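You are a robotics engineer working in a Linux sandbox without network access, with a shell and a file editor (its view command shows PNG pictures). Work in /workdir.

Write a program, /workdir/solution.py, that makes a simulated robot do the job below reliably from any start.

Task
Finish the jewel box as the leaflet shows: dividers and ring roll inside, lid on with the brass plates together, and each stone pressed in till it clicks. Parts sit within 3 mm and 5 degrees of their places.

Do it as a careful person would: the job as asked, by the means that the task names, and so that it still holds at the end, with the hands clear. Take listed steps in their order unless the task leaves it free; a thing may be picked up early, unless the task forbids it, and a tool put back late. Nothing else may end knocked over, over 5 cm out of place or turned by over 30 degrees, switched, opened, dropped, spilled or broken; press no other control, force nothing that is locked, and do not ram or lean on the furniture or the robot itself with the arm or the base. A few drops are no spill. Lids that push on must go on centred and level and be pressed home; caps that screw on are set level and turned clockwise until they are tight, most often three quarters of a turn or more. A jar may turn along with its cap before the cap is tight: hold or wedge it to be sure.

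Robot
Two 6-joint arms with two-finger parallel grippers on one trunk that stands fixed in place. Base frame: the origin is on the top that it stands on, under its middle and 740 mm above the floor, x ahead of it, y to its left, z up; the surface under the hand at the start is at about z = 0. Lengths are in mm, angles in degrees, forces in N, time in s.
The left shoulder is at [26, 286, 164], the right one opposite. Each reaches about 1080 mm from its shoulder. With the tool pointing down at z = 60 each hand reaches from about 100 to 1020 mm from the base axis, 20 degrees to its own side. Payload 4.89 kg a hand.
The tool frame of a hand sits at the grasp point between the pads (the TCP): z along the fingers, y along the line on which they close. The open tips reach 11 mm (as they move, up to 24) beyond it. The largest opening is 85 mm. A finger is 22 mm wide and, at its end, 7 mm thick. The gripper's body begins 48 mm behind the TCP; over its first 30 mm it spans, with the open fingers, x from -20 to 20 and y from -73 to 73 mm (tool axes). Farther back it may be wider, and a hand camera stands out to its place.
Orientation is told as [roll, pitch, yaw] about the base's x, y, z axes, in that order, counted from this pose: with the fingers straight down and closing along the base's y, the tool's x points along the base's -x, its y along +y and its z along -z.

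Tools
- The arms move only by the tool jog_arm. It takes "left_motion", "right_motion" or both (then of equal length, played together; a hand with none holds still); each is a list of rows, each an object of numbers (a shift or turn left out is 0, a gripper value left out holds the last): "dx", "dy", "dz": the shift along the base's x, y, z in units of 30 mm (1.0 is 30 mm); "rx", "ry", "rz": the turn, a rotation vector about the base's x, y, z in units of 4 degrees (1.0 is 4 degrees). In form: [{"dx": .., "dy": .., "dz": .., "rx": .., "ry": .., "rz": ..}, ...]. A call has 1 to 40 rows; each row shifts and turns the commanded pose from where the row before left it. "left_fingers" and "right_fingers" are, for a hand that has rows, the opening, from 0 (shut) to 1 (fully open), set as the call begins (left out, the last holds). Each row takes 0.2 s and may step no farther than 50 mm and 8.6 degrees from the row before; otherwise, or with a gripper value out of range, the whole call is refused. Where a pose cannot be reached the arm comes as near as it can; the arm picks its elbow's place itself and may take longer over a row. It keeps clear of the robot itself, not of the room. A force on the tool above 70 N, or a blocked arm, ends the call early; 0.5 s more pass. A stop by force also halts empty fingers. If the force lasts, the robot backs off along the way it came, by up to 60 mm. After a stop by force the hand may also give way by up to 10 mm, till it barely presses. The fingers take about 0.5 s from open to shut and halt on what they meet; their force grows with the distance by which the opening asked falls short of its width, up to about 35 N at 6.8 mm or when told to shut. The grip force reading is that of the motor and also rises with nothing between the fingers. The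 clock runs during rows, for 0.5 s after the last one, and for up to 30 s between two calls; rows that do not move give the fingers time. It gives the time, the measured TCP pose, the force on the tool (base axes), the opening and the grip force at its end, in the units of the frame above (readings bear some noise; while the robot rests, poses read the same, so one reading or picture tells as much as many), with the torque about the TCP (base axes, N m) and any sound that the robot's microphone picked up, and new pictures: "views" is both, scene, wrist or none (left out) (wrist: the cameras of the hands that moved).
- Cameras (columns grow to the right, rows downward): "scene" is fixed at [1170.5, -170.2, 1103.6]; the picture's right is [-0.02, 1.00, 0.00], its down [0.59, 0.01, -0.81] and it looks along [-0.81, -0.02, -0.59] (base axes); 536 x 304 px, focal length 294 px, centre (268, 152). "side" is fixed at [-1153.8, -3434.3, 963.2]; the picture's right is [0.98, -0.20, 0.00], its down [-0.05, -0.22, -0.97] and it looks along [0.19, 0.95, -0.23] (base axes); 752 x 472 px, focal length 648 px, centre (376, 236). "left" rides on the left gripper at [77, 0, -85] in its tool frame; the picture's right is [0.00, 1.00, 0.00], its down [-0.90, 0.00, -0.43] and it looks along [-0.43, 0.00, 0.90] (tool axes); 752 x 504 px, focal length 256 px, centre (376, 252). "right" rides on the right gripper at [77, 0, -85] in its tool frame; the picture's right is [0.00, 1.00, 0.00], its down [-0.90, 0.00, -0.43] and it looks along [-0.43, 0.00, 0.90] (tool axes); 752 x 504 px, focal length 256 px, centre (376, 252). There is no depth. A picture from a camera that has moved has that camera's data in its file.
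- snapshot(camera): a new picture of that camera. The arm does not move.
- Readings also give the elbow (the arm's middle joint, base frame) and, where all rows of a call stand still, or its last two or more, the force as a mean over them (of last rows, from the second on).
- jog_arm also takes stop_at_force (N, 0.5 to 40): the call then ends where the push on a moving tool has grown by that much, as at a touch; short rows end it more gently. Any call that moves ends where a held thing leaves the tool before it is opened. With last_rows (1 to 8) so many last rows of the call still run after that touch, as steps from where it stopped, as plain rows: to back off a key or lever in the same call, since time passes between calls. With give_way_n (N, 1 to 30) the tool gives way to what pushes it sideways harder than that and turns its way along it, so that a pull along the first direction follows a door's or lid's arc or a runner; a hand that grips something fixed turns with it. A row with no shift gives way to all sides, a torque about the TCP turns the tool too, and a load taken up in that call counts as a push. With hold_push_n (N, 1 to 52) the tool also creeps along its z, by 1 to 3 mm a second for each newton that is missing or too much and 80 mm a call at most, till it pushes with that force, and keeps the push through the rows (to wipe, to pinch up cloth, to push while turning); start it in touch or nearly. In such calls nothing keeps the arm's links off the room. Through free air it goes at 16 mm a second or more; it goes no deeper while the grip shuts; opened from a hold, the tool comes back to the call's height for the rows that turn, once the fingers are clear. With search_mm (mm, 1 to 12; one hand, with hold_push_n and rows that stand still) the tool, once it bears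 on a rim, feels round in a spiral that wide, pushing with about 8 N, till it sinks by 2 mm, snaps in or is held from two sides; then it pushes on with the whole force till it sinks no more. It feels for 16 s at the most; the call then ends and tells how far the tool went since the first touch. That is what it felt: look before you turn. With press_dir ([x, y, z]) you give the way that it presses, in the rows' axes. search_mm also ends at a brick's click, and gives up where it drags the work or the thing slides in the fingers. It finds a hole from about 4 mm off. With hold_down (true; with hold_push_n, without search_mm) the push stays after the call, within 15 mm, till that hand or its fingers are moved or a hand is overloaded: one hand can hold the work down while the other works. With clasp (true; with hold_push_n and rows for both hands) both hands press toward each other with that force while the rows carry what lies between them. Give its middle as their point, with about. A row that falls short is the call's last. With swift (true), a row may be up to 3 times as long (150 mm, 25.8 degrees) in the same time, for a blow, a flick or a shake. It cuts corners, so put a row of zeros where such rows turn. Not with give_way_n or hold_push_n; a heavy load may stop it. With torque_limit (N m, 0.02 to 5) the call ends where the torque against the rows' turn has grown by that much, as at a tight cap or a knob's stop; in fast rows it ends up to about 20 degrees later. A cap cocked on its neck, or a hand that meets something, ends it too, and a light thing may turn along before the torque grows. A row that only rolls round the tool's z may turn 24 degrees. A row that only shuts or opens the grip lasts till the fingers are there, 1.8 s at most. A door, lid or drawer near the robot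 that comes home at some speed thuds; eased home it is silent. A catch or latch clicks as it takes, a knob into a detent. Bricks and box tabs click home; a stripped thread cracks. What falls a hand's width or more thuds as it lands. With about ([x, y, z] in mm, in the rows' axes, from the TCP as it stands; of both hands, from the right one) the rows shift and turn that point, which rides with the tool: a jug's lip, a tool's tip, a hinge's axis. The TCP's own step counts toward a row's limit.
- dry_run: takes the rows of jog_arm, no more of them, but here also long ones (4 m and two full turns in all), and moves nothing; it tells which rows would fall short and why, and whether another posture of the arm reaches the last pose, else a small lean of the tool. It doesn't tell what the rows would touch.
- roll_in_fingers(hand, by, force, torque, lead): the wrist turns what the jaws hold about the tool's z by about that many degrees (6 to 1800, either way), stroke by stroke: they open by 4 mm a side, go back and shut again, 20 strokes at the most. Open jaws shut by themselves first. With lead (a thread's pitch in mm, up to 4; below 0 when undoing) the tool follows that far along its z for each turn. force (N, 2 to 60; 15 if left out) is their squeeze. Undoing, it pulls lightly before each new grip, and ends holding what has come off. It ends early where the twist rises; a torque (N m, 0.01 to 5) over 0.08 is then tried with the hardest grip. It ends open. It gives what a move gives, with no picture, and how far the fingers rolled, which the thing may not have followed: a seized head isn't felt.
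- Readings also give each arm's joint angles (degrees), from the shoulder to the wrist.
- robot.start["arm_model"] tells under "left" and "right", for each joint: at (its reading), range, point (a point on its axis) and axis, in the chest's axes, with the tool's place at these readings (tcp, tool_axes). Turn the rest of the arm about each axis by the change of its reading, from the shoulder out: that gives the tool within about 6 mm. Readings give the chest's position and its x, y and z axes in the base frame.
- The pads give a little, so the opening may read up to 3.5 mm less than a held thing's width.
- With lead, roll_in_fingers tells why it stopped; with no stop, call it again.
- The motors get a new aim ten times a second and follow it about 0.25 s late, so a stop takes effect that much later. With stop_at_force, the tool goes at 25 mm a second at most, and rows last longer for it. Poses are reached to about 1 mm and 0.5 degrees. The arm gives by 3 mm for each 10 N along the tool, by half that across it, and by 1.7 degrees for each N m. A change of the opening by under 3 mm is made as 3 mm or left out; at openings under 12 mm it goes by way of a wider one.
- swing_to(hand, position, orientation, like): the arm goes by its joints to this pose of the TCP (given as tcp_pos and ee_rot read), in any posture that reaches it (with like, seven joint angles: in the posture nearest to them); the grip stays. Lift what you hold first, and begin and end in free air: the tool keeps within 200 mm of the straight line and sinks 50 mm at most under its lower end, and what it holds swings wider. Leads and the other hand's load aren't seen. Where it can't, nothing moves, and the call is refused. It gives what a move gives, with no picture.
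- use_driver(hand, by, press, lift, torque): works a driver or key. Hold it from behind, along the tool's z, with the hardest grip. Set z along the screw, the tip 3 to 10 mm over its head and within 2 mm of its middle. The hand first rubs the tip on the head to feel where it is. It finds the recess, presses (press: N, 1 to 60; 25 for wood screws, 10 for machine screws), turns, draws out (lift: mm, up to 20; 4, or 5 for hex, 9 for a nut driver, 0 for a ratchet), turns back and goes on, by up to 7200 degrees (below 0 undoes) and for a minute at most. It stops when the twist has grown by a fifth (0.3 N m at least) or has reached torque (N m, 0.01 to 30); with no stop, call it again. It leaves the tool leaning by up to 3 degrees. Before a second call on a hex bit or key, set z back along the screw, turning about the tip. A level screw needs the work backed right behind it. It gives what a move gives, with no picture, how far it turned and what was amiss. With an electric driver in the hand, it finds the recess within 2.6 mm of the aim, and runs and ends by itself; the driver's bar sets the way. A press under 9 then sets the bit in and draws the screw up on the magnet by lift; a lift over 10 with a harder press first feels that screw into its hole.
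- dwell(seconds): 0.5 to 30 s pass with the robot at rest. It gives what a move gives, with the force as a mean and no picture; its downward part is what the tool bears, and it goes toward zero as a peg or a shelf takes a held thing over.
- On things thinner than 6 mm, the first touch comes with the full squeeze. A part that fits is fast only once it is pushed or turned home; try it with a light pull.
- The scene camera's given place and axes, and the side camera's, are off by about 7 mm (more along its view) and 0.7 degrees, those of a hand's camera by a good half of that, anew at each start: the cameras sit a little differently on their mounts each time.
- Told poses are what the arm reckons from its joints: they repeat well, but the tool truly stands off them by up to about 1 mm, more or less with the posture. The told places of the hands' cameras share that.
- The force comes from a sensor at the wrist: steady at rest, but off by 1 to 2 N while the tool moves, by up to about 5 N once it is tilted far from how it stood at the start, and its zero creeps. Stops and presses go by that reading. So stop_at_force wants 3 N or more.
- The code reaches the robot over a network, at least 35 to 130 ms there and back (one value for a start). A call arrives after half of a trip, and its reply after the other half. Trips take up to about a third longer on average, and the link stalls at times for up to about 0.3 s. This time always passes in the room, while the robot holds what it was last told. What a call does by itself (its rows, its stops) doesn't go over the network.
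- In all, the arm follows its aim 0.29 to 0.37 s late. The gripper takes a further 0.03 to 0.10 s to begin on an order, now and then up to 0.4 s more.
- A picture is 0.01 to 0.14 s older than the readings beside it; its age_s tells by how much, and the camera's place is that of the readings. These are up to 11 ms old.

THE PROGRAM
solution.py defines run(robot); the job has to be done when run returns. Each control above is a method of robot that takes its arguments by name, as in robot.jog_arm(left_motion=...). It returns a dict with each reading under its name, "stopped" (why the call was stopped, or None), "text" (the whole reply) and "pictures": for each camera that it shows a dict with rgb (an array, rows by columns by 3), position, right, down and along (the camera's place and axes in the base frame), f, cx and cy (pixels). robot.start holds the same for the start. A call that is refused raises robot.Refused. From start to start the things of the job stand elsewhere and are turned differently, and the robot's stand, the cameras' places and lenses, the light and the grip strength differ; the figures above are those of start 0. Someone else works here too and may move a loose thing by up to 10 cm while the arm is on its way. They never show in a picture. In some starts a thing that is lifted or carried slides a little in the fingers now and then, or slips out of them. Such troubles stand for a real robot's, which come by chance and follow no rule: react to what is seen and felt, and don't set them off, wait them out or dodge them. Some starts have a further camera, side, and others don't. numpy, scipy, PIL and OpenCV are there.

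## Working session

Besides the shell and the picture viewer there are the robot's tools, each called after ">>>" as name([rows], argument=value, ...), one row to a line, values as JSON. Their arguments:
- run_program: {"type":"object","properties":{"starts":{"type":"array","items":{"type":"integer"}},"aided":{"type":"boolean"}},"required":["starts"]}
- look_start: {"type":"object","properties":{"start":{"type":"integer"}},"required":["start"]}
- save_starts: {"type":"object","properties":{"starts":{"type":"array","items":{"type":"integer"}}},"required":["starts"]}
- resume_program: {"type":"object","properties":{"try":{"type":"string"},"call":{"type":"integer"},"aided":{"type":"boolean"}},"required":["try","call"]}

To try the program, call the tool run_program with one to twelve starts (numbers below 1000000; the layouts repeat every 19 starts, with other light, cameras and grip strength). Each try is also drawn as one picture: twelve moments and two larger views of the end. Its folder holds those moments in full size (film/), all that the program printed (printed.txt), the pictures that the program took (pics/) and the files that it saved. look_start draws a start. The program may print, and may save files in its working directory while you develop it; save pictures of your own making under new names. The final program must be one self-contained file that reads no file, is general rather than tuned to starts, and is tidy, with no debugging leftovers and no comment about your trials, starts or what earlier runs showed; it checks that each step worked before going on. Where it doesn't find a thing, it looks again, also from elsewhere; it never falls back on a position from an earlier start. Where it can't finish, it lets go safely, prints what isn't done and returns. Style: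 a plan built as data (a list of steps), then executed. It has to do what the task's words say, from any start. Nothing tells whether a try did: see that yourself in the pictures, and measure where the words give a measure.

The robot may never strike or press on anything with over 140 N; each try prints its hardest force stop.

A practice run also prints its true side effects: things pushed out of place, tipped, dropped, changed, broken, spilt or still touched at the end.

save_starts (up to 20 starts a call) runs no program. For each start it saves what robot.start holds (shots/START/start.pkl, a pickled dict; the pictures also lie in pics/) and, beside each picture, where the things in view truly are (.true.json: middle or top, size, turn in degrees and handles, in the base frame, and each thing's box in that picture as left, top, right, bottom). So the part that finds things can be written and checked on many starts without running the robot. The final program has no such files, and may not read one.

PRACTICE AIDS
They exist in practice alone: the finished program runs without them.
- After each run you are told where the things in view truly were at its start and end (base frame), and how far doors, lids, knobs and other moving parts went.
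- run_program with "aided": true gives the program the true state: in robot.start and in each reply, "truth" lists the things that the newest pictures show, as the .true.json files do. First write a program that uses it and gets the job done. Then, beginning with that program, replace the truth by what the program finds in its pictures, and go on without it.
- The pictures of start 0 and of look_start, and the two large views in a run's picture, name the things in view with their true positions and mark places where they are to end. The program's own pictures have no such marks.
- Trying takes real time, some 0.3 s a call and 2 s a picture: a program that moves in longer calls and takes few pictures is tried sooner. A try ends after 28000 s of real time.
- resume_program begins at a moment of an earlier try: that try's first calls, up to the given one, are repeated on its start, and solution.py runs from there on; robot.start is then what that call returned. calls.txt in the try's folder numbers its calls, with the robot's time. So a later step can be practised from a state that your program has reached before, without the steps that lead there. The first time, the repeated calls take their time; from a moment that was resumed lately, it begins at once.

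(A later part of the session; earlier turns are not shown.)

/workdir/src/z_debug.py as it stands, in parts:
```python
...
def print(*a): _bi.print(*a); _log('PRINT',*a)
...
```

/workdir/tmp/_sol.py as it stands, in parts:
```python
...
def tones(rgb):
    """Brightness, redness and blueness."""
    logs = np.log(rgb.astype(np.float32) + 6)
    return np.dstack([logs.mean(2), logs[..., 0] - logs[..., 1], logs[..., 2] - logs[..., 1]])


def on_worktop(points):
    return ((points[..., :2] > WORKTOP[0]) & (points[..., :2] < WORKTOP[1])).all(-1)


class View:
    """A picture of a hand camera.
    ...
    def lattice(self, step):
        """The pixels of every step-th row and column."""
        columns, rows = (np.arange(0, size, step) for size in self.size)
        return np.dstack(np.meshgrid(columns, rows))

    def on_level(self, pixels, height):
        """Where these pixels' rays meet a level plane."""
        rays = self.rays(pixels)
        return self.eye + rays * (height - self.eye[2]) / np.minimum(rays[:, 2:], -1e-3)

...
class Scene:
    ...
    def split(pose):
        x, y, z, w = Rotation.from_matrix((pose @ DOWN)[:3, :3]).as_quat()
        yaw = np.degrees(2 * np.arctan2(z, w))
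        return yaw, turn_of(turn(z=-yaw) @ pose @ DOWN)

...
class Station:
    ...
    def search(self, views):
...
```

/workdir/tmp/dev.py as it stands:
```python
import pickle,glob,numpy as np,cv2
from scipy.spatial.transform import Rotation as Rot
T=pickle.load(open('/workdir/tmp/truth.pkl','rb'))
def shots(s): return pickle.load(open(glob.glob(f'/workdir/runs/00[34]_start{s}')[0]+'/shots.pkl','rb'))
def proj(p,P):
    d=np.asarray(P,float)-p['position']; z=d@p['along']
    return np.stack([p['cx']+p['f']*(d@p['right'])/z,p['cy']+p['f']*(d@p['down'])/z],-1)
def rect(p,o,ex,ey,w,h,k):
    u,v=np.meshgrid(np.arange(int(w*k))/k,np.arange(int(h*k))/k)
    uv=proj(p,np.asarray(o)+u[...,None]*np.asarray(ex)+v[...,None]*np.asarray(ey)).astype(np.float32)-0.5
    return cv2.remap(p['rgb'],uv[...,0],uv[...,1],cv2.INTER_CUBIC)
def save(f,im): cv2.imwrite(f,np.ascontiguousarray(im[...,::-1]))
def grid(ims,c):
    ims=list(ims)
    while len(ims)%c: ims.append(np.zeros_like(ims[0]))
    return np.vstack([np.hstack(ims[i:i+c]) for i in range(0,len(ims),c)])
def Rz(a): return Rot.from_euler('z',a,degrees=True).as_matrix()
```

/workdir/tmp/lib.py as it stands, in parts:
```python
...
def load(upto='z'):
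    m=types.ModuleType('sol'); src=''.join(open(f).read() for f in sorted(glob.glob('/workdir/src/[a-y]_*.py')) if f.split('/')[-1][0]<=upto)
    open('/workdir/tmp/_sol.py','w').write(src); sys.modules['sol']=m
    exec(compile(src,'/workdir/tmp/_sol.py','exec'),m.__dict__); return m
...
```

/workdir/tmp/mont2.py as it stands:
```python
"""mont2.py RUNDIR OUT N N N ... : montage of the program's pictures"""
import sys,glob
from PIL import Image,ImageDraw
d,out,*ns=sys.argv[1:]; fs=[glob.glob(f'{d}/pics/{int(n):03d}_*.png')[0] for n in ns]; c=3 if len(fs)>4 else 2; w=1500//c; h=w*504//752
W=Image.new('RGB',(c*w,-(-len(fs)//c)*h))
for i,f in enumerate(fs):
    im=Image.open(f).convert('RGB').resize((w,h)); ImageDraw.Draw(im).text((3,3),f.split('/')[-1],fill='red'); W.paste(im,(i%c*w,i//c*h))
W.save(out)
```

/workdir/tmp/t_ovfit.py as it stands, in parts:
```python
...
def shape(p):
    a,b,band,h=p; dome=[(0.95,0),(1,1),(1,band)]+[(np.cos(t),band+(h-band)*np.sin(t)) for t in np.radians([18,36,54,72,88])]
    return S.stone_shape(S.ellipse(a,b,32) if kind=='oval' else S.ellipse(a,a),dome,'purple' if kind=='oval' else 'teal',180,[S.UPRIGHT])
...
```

>>> run_program(starts=[414,430,431,432,433,434], aided=true)

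```text
start 414: the program ran to its end; ended at 484 s after 322 calls; force stops 0; side effects: none; picture: runs/046_start414/film.png
truly, at the start (base frame, mm): jewel box middle [237.0, 135.0, 21.0], turned -103.0 degrees; short divider middle [375.0, 270.0, 17.0], turned -55.0 degrees; long divider middle [418.0, 300.0, 17.0], turned -55.0 degrees; ring roll middle [222.0, 299.0, 12.0], turned -143.0 degrees; jewel box lid middle [174.0, -28.0, 23.0], turned -178.0 degrees; oval stone middle [475.0, 28.0, 8.0], turned 164.0 degrees; oval stone middle [350.0, -318.0, 8.0], turned 76.0 degrees; round stone middle [362.0, -15.0, 8.0], turned -70.0 degrees; round stone middle [154.0, -152.0, 8.0], turned 149.0 degrees; square stone middle [408.0, -204.0, 7.0], turned 86.0 degrees; square stone middle [395.0, -165.0, 7.0], turned -148.0 degrees; leaflet middle [617.0, 30.0, 133.0], turned -90.0 degrees; divider rack middle [396.0, 285.0, 6.0], turned -55.0 degrees
truly, at the end (base frame, mm): jewel box middle [231.0, 138.0, 21.0], turned -106.0 degrees; short divider middle [237.0, 159.0, 21.0], turned -16.0 degrees; long divider middle [231.0, 137.0, 21.0], turned -106.0 degrees; ring roll middle [247.0, 107.0, 20.0], turned -106.0 degrees; jewel box lid middle [230.0, 138.0, 58.0], turned -106.0 degrees; oval stone middle [215.0, 85.0, 60.0], turned 75.0 degrees; oval stone middle [246.0, 191.0, 60.0], turned 73.0 degrees; round stone middle [253.0, 103.0, 60.0], turned -54.0 degrees; round stone middle [268.0, 155.0, 60.0], turned 160.0 degrees; candle cup middle [355.0, -790.0, 189.0], turned -90.0 degrees; drip pan middle [355.0, -790.0, 170.0], turned -90.0 degrees; purple cone bead middle [355.0, -790.0, 153.0], turned -90.0 degrees;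 scrap tray middle [415.0, -590.0, 11.0], turned -90.0 degrees; leaflet middle [617.0, -790.0, 133.0], turned -90.0 degrees; cracked bead middle [285.0, -630.0, 15.0], turned -90.0 degrees; candlestick foot middle [355.0, -790.0, 88.0], turned -90.0 degrees
long divider: the long divider slipped out of the fingers
The box is finished.

start 430: the program ran to its end; ended at 528 s after 348 calls; force stops 0; side effects: none; picture: runs/046_start430/film.png
truly, at the start (base frame, mm): jewel box middle [193.0, 265.0, 21.0], turned 158.0 degrees; short divider middle [395.0, 210.0, 17.0], turned -93.0 degrees; long divider middle [447.0, 208.0, 17.0], turned -93.0 degrees; ring roll middle [173.0, 92.0, 12.0], turned 121.0 degrees; jewel box lid middle [430.0, -320.0, 23.0], turned 109.0 degrees; oval stone middle [417.0, -51.0, 8.0], turned -32.0 degrees; oval stone middle [318.0, 54.0, 8.0], turned -133.0 degrees; round stone middle [215.0, -241.0, 14.0], turned -63.0 degrees; round stone middle [230.0, -21.0, 8.0], turned 46.0 degrees; square stone middle [344.0, 105.0, 7.0], turned 58.0 degrees; square stone middle [274.0, -9.0, 7.0], turned -142.0 degrees; leaflet middle [617.0, 30.0, 133.0], turned -90.0 degrees; divider rack middle [421.0, 209.0, 6.0], turned -93.0 degrees
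truly, at the end (base frame, mm): jewel box middle [194.0, 264.0, 21.0], turned 159.0 degrees; short divider middle [214.0, 256.0, 21.0], turned -112.0 degrees; long divider middle [194.0, 265.0, 21.0], turned 159.0 degrees; ring roll middle [160.0, 251.0, 20.0], turned 159.0 degrees; jewel box lid middle [193.0, 264.0, 58.0], turned 159.0 degrees; oval stone middle [245.0, 244.0, 60.0], turned -21.0 degrees; oval stone middle [142.0, 284.0, 60.0], turned -21.0 degrees; round stone middle [207.0, 224.0, 60.0], turned -14.0 degrees; round stone middle [157.0, 244.0, 60.0], turned 68.0 degrees; square stone middle [180.0, 304.0, 59.0], turned 69.0 degrees; square stone middle [230.0, 284.0, 59.0], turned -111.0 degrees; candle cup middle [355.0, -790.0, 189.0], turned -90.0 degrees; drip pan middle [355.0, -790.0, 170.0], turned -90.0 degrees; purple cone bead middle [355.0, -790.0, 153.0], turned -90.0 degrees; scrap tray middle [415.0, -590.0, 11.0], turned -90.0 degrees; leaflet middle [617.0, -790.0, 133.0], turned -90.0 degrees
ring roll: the ring roll slipped out of the fingers
The box is finished.

start 431: the program ran to its end; ended at 541 s after 349 calls; force stops 0; side effects: none; picture: runs/046_start431/film.png
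truly, at the start (base frame, mm): jewel box middle [240.0, 153.0, 21.0], turned 81.0 degrees; short divider middle [314.0, 346.0, 17.0], turned -91.0 degrees; long divider middle [366.0, 344.0, 17.0], turned -91.0 degrees; ring roll middle [355.0, 111.0, 12.0], turned 93.0 degrees; jewel box lid middle [319.0, -146.0, 23.0], turned -87.0 degrees; oval stone middle [35.0, 99.0, 8.0], turned 131.0 degrees; oval stone middle [237.0, 20.0, 8.0], turned 106.0 degrees; leaflet middle [505.0, 106.0, 133.0], turned -88.0 degrees; divider rack middle [340.0, 345.0, 6.0], turned -91.0 degrees
truly, at the end (base frame, mm): jewel box middle [239.0, 155.0, 21.0], turned 83.0 degrees; short divider middle [236.0, 133.0, 21.0], turned 173.0 degrees; long divider middle [238.0, 154.0, 21.0], turned 83.0 degrees; jewel box lid middle [239.0, 155.0, 58.0], turned 83.0 degrees; oval stone middle [232.0, 101.0, 60.0], turned -98.0 degrees; oval stone middle [246.0, 210.0, 60.0], turned 83.0 degrees; round stone middle [211.0, 186.0, 60.0], turned 42.0 degrees; round stone middle [204.0, 132.0, 60.0], turned 82.0 degrees; square stone middle [267.0, 124.0, 59.0], turned -97.0 degrees; square stone middle [274.0, 178.0, 59.0], turned 83.0 degrees; divider rack middle [340.0, 345.0, 6.0], turned -91.0 degrees
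The box is finished.

start 432: the program ran to its end; ended at 559 s after 362 calls; force stops 0; side effects: none; picture: runs/046_start432/film.png
truly, at the start (base frame, mm): jewel box middle [355.0, 75.0, 21.0], turned 76.0 degrees; short divider middle [365.0, 235.0, 17.0], turned -54.0 degrees; long divider middle [407.0, 265.0, 17.0], turned -54.0 degrees; ring roll middle [514.0, 279.0, 12.0], turned 14.0 degrees; jewel box lid middle [431.0, -140.0, 23.0], turned -91.0 degrees; oval stone middle [173.0, -351.0, 8.0], turned 163.0 degrees; oval stone middle [314.0, -82.0, 12.0], turned -46.0 degrees; round stone middle [182.0, -6.0, 8.0], turned -179.0 degrees; round stone middle [116.0, -249.0, 8.0], turned 56.0 degrees; square stone middle [243.0, -14.0, 7.0], turned 9.0 degrees; square stone middle [138.0, -171.0, 7.0], turned 41.0 degrees; leaflet middle [610.0, 20.0, 133.0], turned -90.0 degrees; divider rack middle [386.0, 250.0, 6.0], turned -54.0 degrees; stone board middle [266.0, -178.0, 3.0], turned -90.0 degrees; scrap tray middle [415.0, -590.0, 11.0], turned -90.0 degrees
truly, at the end (base frame, mm): jewel box middle [355.0, 76.0, 21.0], turned 76.0 degrees; short divider middle [350.0, 54.0, 21.0], turned -14.0 degrees; long divider middle [355.0, 76.0, 21.0], turned 75.0 degrees; ring roll middle [337.0, 107.0, 20.0], turned -105.0 degrees; jewel box lid middle [355.0, 76.0, 58.0], turned 76.0 degrees; oval stone middle [342.0, 22.0, 60.0], turned -106.0 degrees; oval stone middle [369.0, 129.0, 60.0], turned -104.0 degrees; round stone middle [331.0, 110.0, 60.0], turned 170.0 degrees; round stone middle [318.0, 57.0, 60.0], turned 86.0 degrees; square stone middle [393.0, 94.0, 59.0], turned -15.0 degrees; square stone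 middle [380.0, 41.0, 59.0], turned 76.0 degrees
The box is finished.

start 433: the program ran to its end; ended at 831 s after 694 calls; force stops 0; side effects: none; picture: runs/046_start433/film.png
truly, at the start (base frame, mm): jewel box middle [237.0, 135.0, 21.0], turned -103.0 degrees; short divider middle [375.0, 270.0, 17.0], turned -55.0 degrees; long divider middle [418.0, 300.0, 17.0], turned -55.0 degrees; ring roll middle [222.0, 299.0, 12.0], turned -143.0 degrees; jewel box lid middle [174.0, -28.0, 23.0], turned -178.0 degrees; oval stone middle [475.0, 28.0, 8.0], turned 164.0 degrees; oval stone middle [350.0, -318.0, 8.0], turned 76.0 degrees; round stone middle [362.0, -15.0, 8.0], turned -70.0 degrees; square stone middle [408.0, -204.0, 7.0], turned 86.0 degrees; square stone middle [395.0, -165.0, 7.0], turned -148.0 degrees; leaflet middle [617.0, 30.0, 133.0], turned -90.0 degrees; divider rack middle [396.0, 285.0, 6.0], turned -55.0 degrees; scrap tray middle [415.0, -590.0, 11.0], turned -90.0 degrees; stone board middle [273.0, -190.0, 3.0], turned -90.0 degrees
truly, at the end (base frame, mm): jewel box middle [237.0, 135.0, 21.0], turned -103.0 degrees; short divider middle [375.0, 270.0, 17.0], turned -55.0 degrees; long divider middle [418.0, 300.0, 17.0], turned -55.0 degrees; ring roll middle [222.0, 299.0, 12.0], turned -143.0 degrees; jewel box lid middle [174.0, -28.0, 23.0], turned -178.0 degrees; oval stone middle [475.0, 28.0, 8.0], turned 164.0 degrees; oval stone middle [350.0, -318.0, 8.0], turned 76.0 degrees; round stone middle [362.0, -15.0, 8.0], turned -70.0 degrees; round stone middle [154.0, -152.0, 8.0], turned 149.0 degrees; square stone middle [408.0, -204.0, 7.0], turned 86.0 degrees; square stone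 middle [395.0, -165.0, 7.0], turned -148.0 degrees
short divider: the short divider or the box is not to be seen
short divider: the short divider or the box is not to be seen
short divider: the short divider or the box is not to be seen
short divider: the short divider or the box is not to be seen
short divider: the short divider or the box is not to be seen
short divider: the short divider or the box is not to be seen
short divider: the short divider or the box is not to be seen
short divider: the short divider or the box is not to be seen
short divider: the short divider or the box is not to be seen
short divider: the short divider or the box is not to be seen
short divider: the short divider or the box is not to be seen
short divider: the short divider or the box is not to be seen
short divider: the short divider or the box is not to be seen
short divider: the short divider or the box is not to be seen
short divider: the short divider or the box is not to be seen
short divider: the short divider or the box is not to be seen
short divider: the short divider or the box is not to be seen
short divider: the short divider or the box is not to be seen
short divider: the short divider or the box is not to be seen
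short divider: the short divider or the box is not to be seen
short divider: the short divider or the box is not to be seen
short divider: the short divider or the box is not to be seen
short divider: the short divider or the box is not to be seen
short divider: the short divider or the box is not to be seen
short divider: the short divider or the box is not to be seen
short divider: the short divider or the box is not to be seen
short divider: the short divider or the box is not to be seen
short divider: the short divider or the box is not to be seen
short divider: the short divider or the box is not to be seen
short divider: the short divider or the box is not to be seen
Not done: short divider, long divider, ring roll, lid, oval, oval, round, round, square, square

start 434: the program ran to its end; ended at 602 s after 410 calls; force stops 0; side effects: none; picture: runs/046_start434/film.png
truly, at the start (base frame, mm): jewel box middle [247.0, 65.0, 21.0], turned -93.0 degrees; short divider middle [359.0, 161.0, 17.0], turned -81.0 degrees; long divider middle [411.0, 169.0, 17.0], turned -81.0 degrees; ring roll middle [87.0, 265.0, 12.0], turned -73.0 degrees; jewel box lid middle [380.0, -319.0, 23.0], turned 83.0 degrees; oval stone middle [192.0, -353.0, 8.0], turned -48.0 degrees; oval stone middle [86.0, -90.0, 8.0], turned -94.0 degrees; round stone middle [353.0, -83.0, 8.0], turned -53.0 degrees; round stone middle [393.0, 42.0, 8.0], turned -4.0 degrees; divider rack middle [385.0, 165.0, 6.0], turned -81.0 degrees; leaflet middle [565.0, -91.0, 133.0], turned -89.0 degrees; stone board middle [223.0, -240.0, 3.0], turned -90.0 degrees
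truly, at the end (base frame, mm): jewel box middle [247.0, 67.0, 21.0], turned -92.0 degrees; short divider middle [248.0, 89.0, 21.0], turned -2.0 degrees; long divider middle [247.0, 67.0, 21.0], turned -92.0 degrees; jewel box lid middle [247.0, 68.0, 58.0], turned -92.0 degrees; oval stone middle [249.0, 123.0, 60.0], turned 88.0 degrees; oval stone middle [245.0, 13.0, 60.0], turned -91.0 degrees; round stone middle [280.0, 94.0, 60.0], turned -34.0 degrees; round stone middle [278.0, 40.0, 60.0], turned 6.0 degrees; square stone middle [214.0, 42.0, 59.0], turned 178.0 degrees; square stone middle [216.0, 96.0, 59.0], turned -2.0 degrees; candle cup middle [305.0, -840.0, 189.0], turned -90.0 degrees; scrap tray middle [365.0, -640.0, 11.0], turned -90.0 degrees; drip pan middle [305.0, -840.0, 170.0], turned -90.0 degrees; purple cone bead middle [305.0, -840.0, 153.0], turned -90.0 degrees; leaflet middle [567.0, -840.0, 133.0], turned -90.0 degrees; cracked bead middle [235.0, -680.0, 15.0], turned -90.0 degrees
long divider: the long divider slipped out of the fingers
lid: the lid has slid in the fingers
The box is finished.
```

```bash
cd /workdir; head -60 runs/046_start433/log.txt | cut -c1-200; ls runs/046_start433/pics/*.png | sed 's/.*\///' | sort -n | head -24 | tr '\n' ' '; python tmp/mont2.py runs/046_start433 tmp/m433.png $(ls runs/046_start433/pics/*.png | sed 's/.*\///' | sort -n | sed -n 5,13p | cut -c1-3 | sed 's/^0*//'); python tmp/chk.py 046
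```

```text
[15 p4 t20] find box v4 False None
[15 p4 t20] find lid v4 False None
[15 p4 t20] find tray v4 False None
[15 p4 t20] find board v4 False None
[15 p4 t20] find rack v4 False None
[15 p4 t20] find_in_rack long divider v4 False None
[15 p4 t20] find long divider v4 False None
[15 p4 t20] find_in_rack short divider v4 False None
[15 p4 t20] find short divider v4 False None
[15 p4 t20] find square v4 False None
[15 p4 t20] find square v4 False None
[28 p8 t38] find box v4 False None
[28 p8 t38] find lid v4 False None
[28 p8 t38] find tray v4 False None
[28 p8 t38] find board v4 False None
[28 p8 t38] find rack v4 False None
[28 p8 t38] find_in_rack long divider v4 False None
[28 p8 t38] find long divider v4 False None
[28 p8 t38] find_in_rack short divider v4 False None
[28 p8 t38] find short divider v4 False None
[28 p8 t38] find square v4 False None
[28 p8 t38] find square v4 False None
[28 p8 t38] PRINT short divider: the short divider or the box is not to be seen
[35 p10 t48] find box v2 False None
[35 p10 t48] find lid v2 False None
[35 p10 t48] find tray v2 False None
[35 p10 t48] find board v2 False None
[35 p10 t48] find rack v2 False None
[35 p10 t48] find_in_rack long divider v2 False None
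[35 p10 t48] find long divider v2 False None
[35 p10 t48] find_in_rack short divider v2 False None
[35 p10 t48] find short divider v2 False None
[35 p10 t48] find square v2 False None
[35 p10 t48] find square v2 False None
[48 p14 t63] find box v4 False None
[48 p14 t63] find lid v4 False None
[48 p14 t63] find tray v4 False None
[48 p14 t63] find board v4 False None
[48 p14 t63] find rack v4 False None
[48 p14 t63] find_in_rack long divider v4 False None
[48 p14 t63] find long divider v4 False None
[48 p14 t63] find_in_rack short divider v4 False None
[48 p14 t63] find short divider v4 False None
[48 p14 t63] find square v4 False None
[48 p14 t63] find square v4 False None
[48 p14 t63] PRINT short divider: the short divider or the box is not to be seen
[61 p18 t78] find box v4 False None
[61 p18 t78] find lid v4 False None
[61 p18 t78] find tray v4 False None
[61 p18 t78] find board v4 False None
[61 p18 t78] find rack v4 False None
[61 p18 t78] find_in_rack long divider v4 False None
[61 p18 t78] find long divider v4 False None
[61 p18 t78] find_in_rack short divider v4 False None
[61 p18 t78] find short divider v4 False None
[61 p18 t78] find square v4 False None
[61 p18 t78] find square v4 False None
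[74 p22 t93] find box v4 False None
[74 p22 t93] find lid v4 False None
[74 p22 t93] find tray v4 False None
000_left.png 000_right.png 000_scene.png 000_side.png 007_left.png 011_left.png 014_left.png 018_left.png 023_left.png 027_left.png 030_left.png 034_left.png 039_left.png 042_left.png 047_left.png 051_left.png 054_left.png 058_left.png 063_left.png 066_left.png 070_left.png 073_left.png 078_left.png 082_left.png start414 short:0.2,0 long:1.0,0 ring:0.8,0 lid:1.0,0 oval:0.9,1/0.9,1 round:1.3,0/1.2,0 square:0.8,1
start430 short:0.6,1 long:1.0,0 ring:0.9,0 lid:1.0,0 oval:0.5,0/0.7,0 round:0.9,0/0.4,0 square:0.6,0
start431 short:0.4,0 long:1.4,0 ring:0.5,0 lid:0.0,0 oval:0.7,1/0.8,0 round:0.6,0/1.3,0 square:0.1,0
start432 short:0.7,0 long:0.0,1 ring:0.8,1 lid:0.0,0 oval:0.5,2/0.8,0 round:0.5,0/0.7,0 square:0.6,0
start433 short: long: ring: lid: oval: round: square:
start434 short:0.2,0 long:0.0,0 ring:0.6,0 lid:1.0,0 oval:1.0,0/1.0,1 round:1.1,0/1.1,0 square:0.9,0
```

View /workdir/tmp/m433.png

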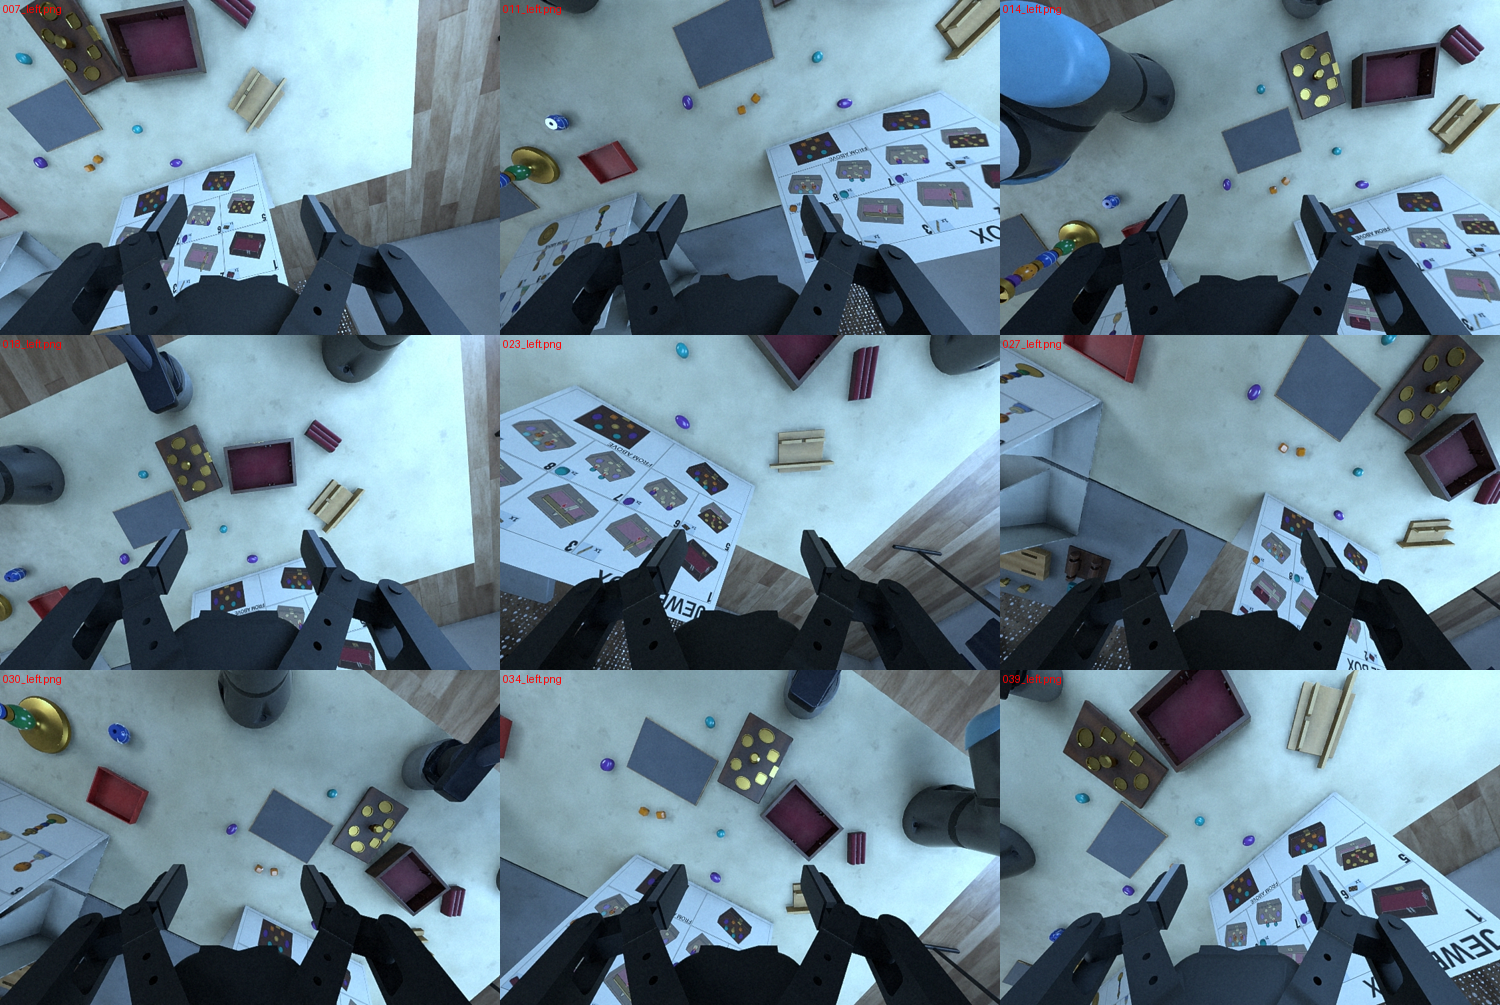

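```bash
cd /workdir; ls shots | tr '\n' ' '; ls shots/$(ls shots | head -1); ls shots/$(ls shots | head -1)/pics
```

```text
0 1 10 11 12 13 14 15 16 17 18 2 3 4 5 6 7 8 9 pics
start.pkl
000_left.json
000_left.png
000_left.true.json
000_right.json
000_right.png
000_right.true.json
000_scene.json
000_scene.png
000_scene.true.json
000_side.json
000_side.png
000_side.true.json
```

>>> save_starts(starts=[433,1000,1001,1002,1003,1004,1005,1006,1007,1008,1009,1010,1011,1012,1013,1014,1015,1016,1017,1018])

```text
shots/433: start.pkl, pics/000_scene.true.json, pics/000_right.true.json, pics/000_left.true.json, pics/000_side.true.json
shots/1000: start.pkl, pics/000_scene.true.json, pics/000_right.true.json, pics/000_left.true.json, pics/000_side.true.json
shots/1001: start.pkl, pics/000_scene.true.json, pics/000_right.true.json, pics/000_left.true.json, pics/000_side.true.json
shots/1002: start.pkl, pics/000_scene.true.json, pics/000_right.true.json, pics/000_left.true.json, pics/000_side.true.json
shots/1003: start.pkl, pics/000_scene.true.json, pics/000_right.true.json, pics/000_left.true.json, pics/000_side.true.json
shots/1004: start.pkl, pics/000_scene.true.json, pics/000_right.true.json, pics/000_left.true.json, pics/000_side.true.json
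shots/1005: start.pkl, pics/000_scene.true.json, pics/000_right.true.json, pics/000_left.true.json, pics/000_side.true.json
shots/1006: start.pkl, pics/000_scene.true.json, pics/000_right.true.json, pics/000_left.true.json, pics/000_side.true.json
shots/1007: start.pkl, pics/000_scene.true.json, pics/000_right.true.json, pics/000_left.true.json, pics/000_side.true.json
shots/1008: start.pkl, pics/000_scene.true.json, pics/000_right.true.json, pics/000_left.true.json, pics/000_side.true.json
shots/1009: start.pkl, pics/000_scene.true.json, pics/000_right.true.json, pics/000_left.true.json, pics/000_side.true.json
shots/1010: start.pkl, pics/000_scene.true.json, pics/000_right.true.json, pics/000_left.true.json, pics/000_side.true.json
shots/1011: start.pkl, pics/000_scene.true.json, pics/000_right.true.json, pics/000_left.true.json, pics/000_side.true.json
shots/1012: start.pkl, pics/000_scene.true.json, pics/000_right.true.json, pics/000_left.true.json, pics/000_side.true.json
shots/1013: start.pkl, pics/000_scene.true.json, pics/000_right.true.json, pics/000_left.true.json, pics/000_side.true.json
shots/1014: start.pkl, pics/000_scene.true.json, pics/000_right.true.json, pics/000_left.true.json, pics/000_side.true.json
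shots/1015: start.pkl, pics/000_scene.true.json, pics/000_right.true.json, pics/000_left.true.json, pics/000_side.true.json
shots/1016: start.pkl, pics/000_scene.true.json, pics/000_right.true.json, pics/000_left.true.json, pics/000_side.true.json
shots/1017: start.pkl, pics/000_scene.true.json, pics/000_right.true.json, pics/000_left.true.json, pics/000_side.true.json
shots/1018: start.pkl, pics/000_scene.true.json, pics/000_right.true.json, pics/000_left.true.json, pics/000_side.true.json
```

```bash
du -sh /workdir/shots/1000
```

```text
5.7M	/workdir/shots/1000
```

```bash
cd /workdir/tmp; cat > t_cast.py <<'EOF'
"""colour of the table, grain and sharpness in the start pictures of the hand cameras"""
import lib,json,glob,re,numpy as np,cv2,pickle,os
from PIL import Image
S=lib.load()
def pics():
    seen=set()
    for f in sorted(glob.glob('../shots/*/pics/000_[lr]*t.png'))+sorted(glob.glob('../runs/0*_start*/pics/000_[lr]*t.png')):
        st=int(re.search(r'(?:shots/|start)(\d+)/',f)[1]); side=f.split('_')[-1][:-4]
        if (st,side) in seen: continue
        j=json.load(open(f[:-3]+'json'))
        if j['position'][2]<200: continue
        seen.add((st,side)); j['rgb']=np.array(Image.open(f).convert('RGB')); yield st,side,j
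def stats(j):
    v=S.View(j,np.zeros(6),85); lat=v.lattice(8); small=S.tones(cv2.resize(v.rgb,lat.shape[1::-1],interpolation=cv2.INTER_AREA))
    g=v.on_level(lat.reshape(-1,2)+3.5,0).reshape(*lat.shape[:2],3); top=S.on_worktop(g)&(g[...,0]<480)&(g[...,0]>150)
    c=small[top]; c=c[c[:,0]>np.percentile(c[:,0],80)-.45]; w=np.median(c,0)
    m=cv2.resize(np.uint8(top&(np.linalg.norm(small[...,1:]-w[1:],axis=2)<.03)&(small[...,0]>w[0]-.3)),tuple(v.size),interpolation=cv2.INTER_NEAREST)>0
    f=v.rgb.astype(np.float32); d=(f-cv2.GaussianBlur(f,(0,0),1.5))[m]; noise=1.48*np.median(abs(d))
    gr=cv2.GaussianBlur(f.mean(2),(0,0),.6); a=np.hypot(*np.gradient(gr)); b=np.hypot(*np.gradient(cv2.GaussianBlur(gr,(0,0),2))); k=a>np.percentile(a,99)
    return [*w,noise,np.median(a[k]/b[k]),(v.rgb[m].max(1)>=254).mean(),v.focus]
if __name__=='__main__':
    R=[(st,side,*stats(j)) for st,side,j in pics()]; pickle.dump(R,open('cast.pkl','wb')); A=np.array([r[2:] for r in R]); print(len(R))
    for k,n in enumerate('bright red blue noise sharp clipped f'.split()):
        o=np.argsort(A[:,k]); print(n,'sd %.3f'%A[:,k].std(),'med %.2f'%np.median(A[:,k]),'low',[f'{R[i][0]}{R[i][1][0]}:{A[i,k]:.2f}' for i in o[:5]],'high',[f'{R[i][0]}{R[i][1][0]}:{A[i,k]:.2f}' for i in o[::-1][:5]])
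    d=np.hypot(A[:,1],A[:,2]+.07); print('off',[f'{R[i][0]}{R[i][1][0]}:{d[i]:.2f}' for i in np.argsort(-d)[:14]])
EOF
OMP_NUM_THREADS=1 python t_cast.py
```

```text
Traceback (most recent call last):
  File "/workdir/tmp/t_cast.py", line 22, in <module>
    R=[(st,side,*stats(j)) for st,side,j in pics()]; pickle.dump(R,open('cast.pkl','wb')); A=np.array([r[2:] for r in R]); print(len(R))
                 ~~~~~^^^
  File "/workdir/tmp/t_cast.py", line 16, in stats
    c=small[top]; c=c[c[:,0]>np.percentile(c[:,0],80)-.45]; w=np.median(c,0)
                             ~~~~~~~~~~~~~^^^^^^^^^^^
    return _quantile_unchecked(
        a, q, axis, out, overwrite_input, method, keepdims, weights)
    return _ureduce(a,
                    func=_quantile_ureduce_func,
    ...<5 lines>...
                    overwrite_input=overwrite_input,
                    method=method)
    r = func(a, **kwargs)
    result = _quantile(arr,
                       quantiles=q,
    ...<2 lines>...
                       out=out,
                       weights=wgt)
    slices_having_nans = np.isnan(arr[-1, ...])
                                  ~~~^^^^^^^^^
IndexError: index -1 is out of bounds for axis 0 with size 0
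```

```bash
cd /workdir/tmp; sed -i 's/top=S.on_worktop(g)&(g\[...,0\]<480)&(g\[...,0\]>150)/top=S.on_worktop(g)\&(g[...,0]<560)\&(g[...,0]>150)\n    if top.sum()<100: return None/; s/R=\[(st,side,\*stats(j)) for st,side,j in pics()\]/R=[(st,side,*q) for st,side,j in pics() if (q:=stats(j))]/' t_cast.py; OMP_NUM_THREADS=1 python t_cast.py
```

```text
190
bright sd 0.116 med 5.15 low ['304r:4.84', '10r:4.87', '304l:4.89', '1007r:4.96', '6r:4.96'] high ['401l:5.51', '432r:5.46', '316r:5.44', '414r:5.39', '323l:5.39']
red sd 0.031 med -0.01 low ['433l:-0.21', '317l:-0.10', '408r:-0.08', '1018l:-0.08', '413l:-0.07'] high ['1013r:0.05', '10r:0.04', '17r:0.03', '1007r:0.03', '324r:0.03']
blue sd 0.031 med -0.07 low ['326r:-0.15', '403r:-0.12', '318l:-0.12', '101r:-0.12', '318r:-0.12'] high ['433l:0.08', '431l:0.06', '412l:0.03', '317l:0.02', '6l:-0.01']
noise sd 0.510 med 1.29 low ['7l:0.67', '1001l:0.71', '304l:0.72', '401r:0.74', '306l:0.74'] high ['317l:3.78', '412l:2.57', '1015r:2.43', '412r:2.40', '431l:2.35']
sharp sd 0.634 med 2.54 low ['432r:1.88', '326r:1.88', '13r:1.95', '7l:1.95', '100r:1.96'] high ['1001r:9.91', '321r:3.45', '3r:3.41', '4l:3.32', '302r:3.32']
clipped sd 0.020 med 0.00 low ['0l:0.00', '0r:0.00', '10r:0.00', '10l:0.00', '1000l:0.00'] high ['432r:0.17', '323l:0.11', '7l:0.10', '401l:0.10', '416l:0.09']
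f sd 0.000 med 256.50 low ['0l:256.50', '0r:256.50', '1l:256.50', '1r:256.50', '10l:256.50'] high ['434r:256.50', '434l:256.50', '432r:256.50', '432l:256.50', '431r:256.50']
off ['433l:0.26', '431l:0.14', '317l:0.14', '412l:0.12', '1018l:0.08', '103l:0.08', '1015l:0.08', '6l:0.08', '413l:0.08', '408r:0.08', '403l:0.08', '400l:0.08', '326r:0.08', '416l:0.07']
```

```bash
cd /workdir/tmp; python - <<'EOF'
from PIL import Image,ImageDraw
import pickle
R=pickle.load(open('cast.pkl','rb')); print([(r[0],r[1],[round(float(x),2) for x in r[2:7]]) for r in R if r[0] in (433,414,317,1001)])
W=Image.new('RGB',(1600,804))
for i,d in enumerate(['../runs/046_start433','../runs/046_start414','../runs/029_start317']):
    for k,c in enumerate(('left','right','scene','side')):
        try: im=Image.open(f'{d}/pics/000_{c}.png').convert('RGB').resize((400,268))
        except Exception as e: print(e); continue
        ImageDraw.Draw(im).text((3,3),d[-3:]+c,fill='red'); W.paste(im,(400*k,268*i))
W.save('m.png')
EOF
```

```text
[(1001, 'left', [5.09, 0.03, -0.11, 0.71, 2.22]), (1001, 'right', [5.05, 0.01, -0.11, 1.23, 9.91]), (433, 'left', [5.28, -0.21, 0.08, 2.16, 2.67]), (433, 'right', [5.14, 0.03, -0.07, 1.96, 2.52]), (317, 'left', [4.98, -0.1, 0.02, 3.78, 2.93]), (317, 'right', [5.19, -0.04, -0.08, 1.81, 2.45]), (414, 'left', [5.33, -0.04, -0.06, 2.32, 2.52]), (414, 'right', [5.39, 0.0, -0.09, 1.15, 2.57])]
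```

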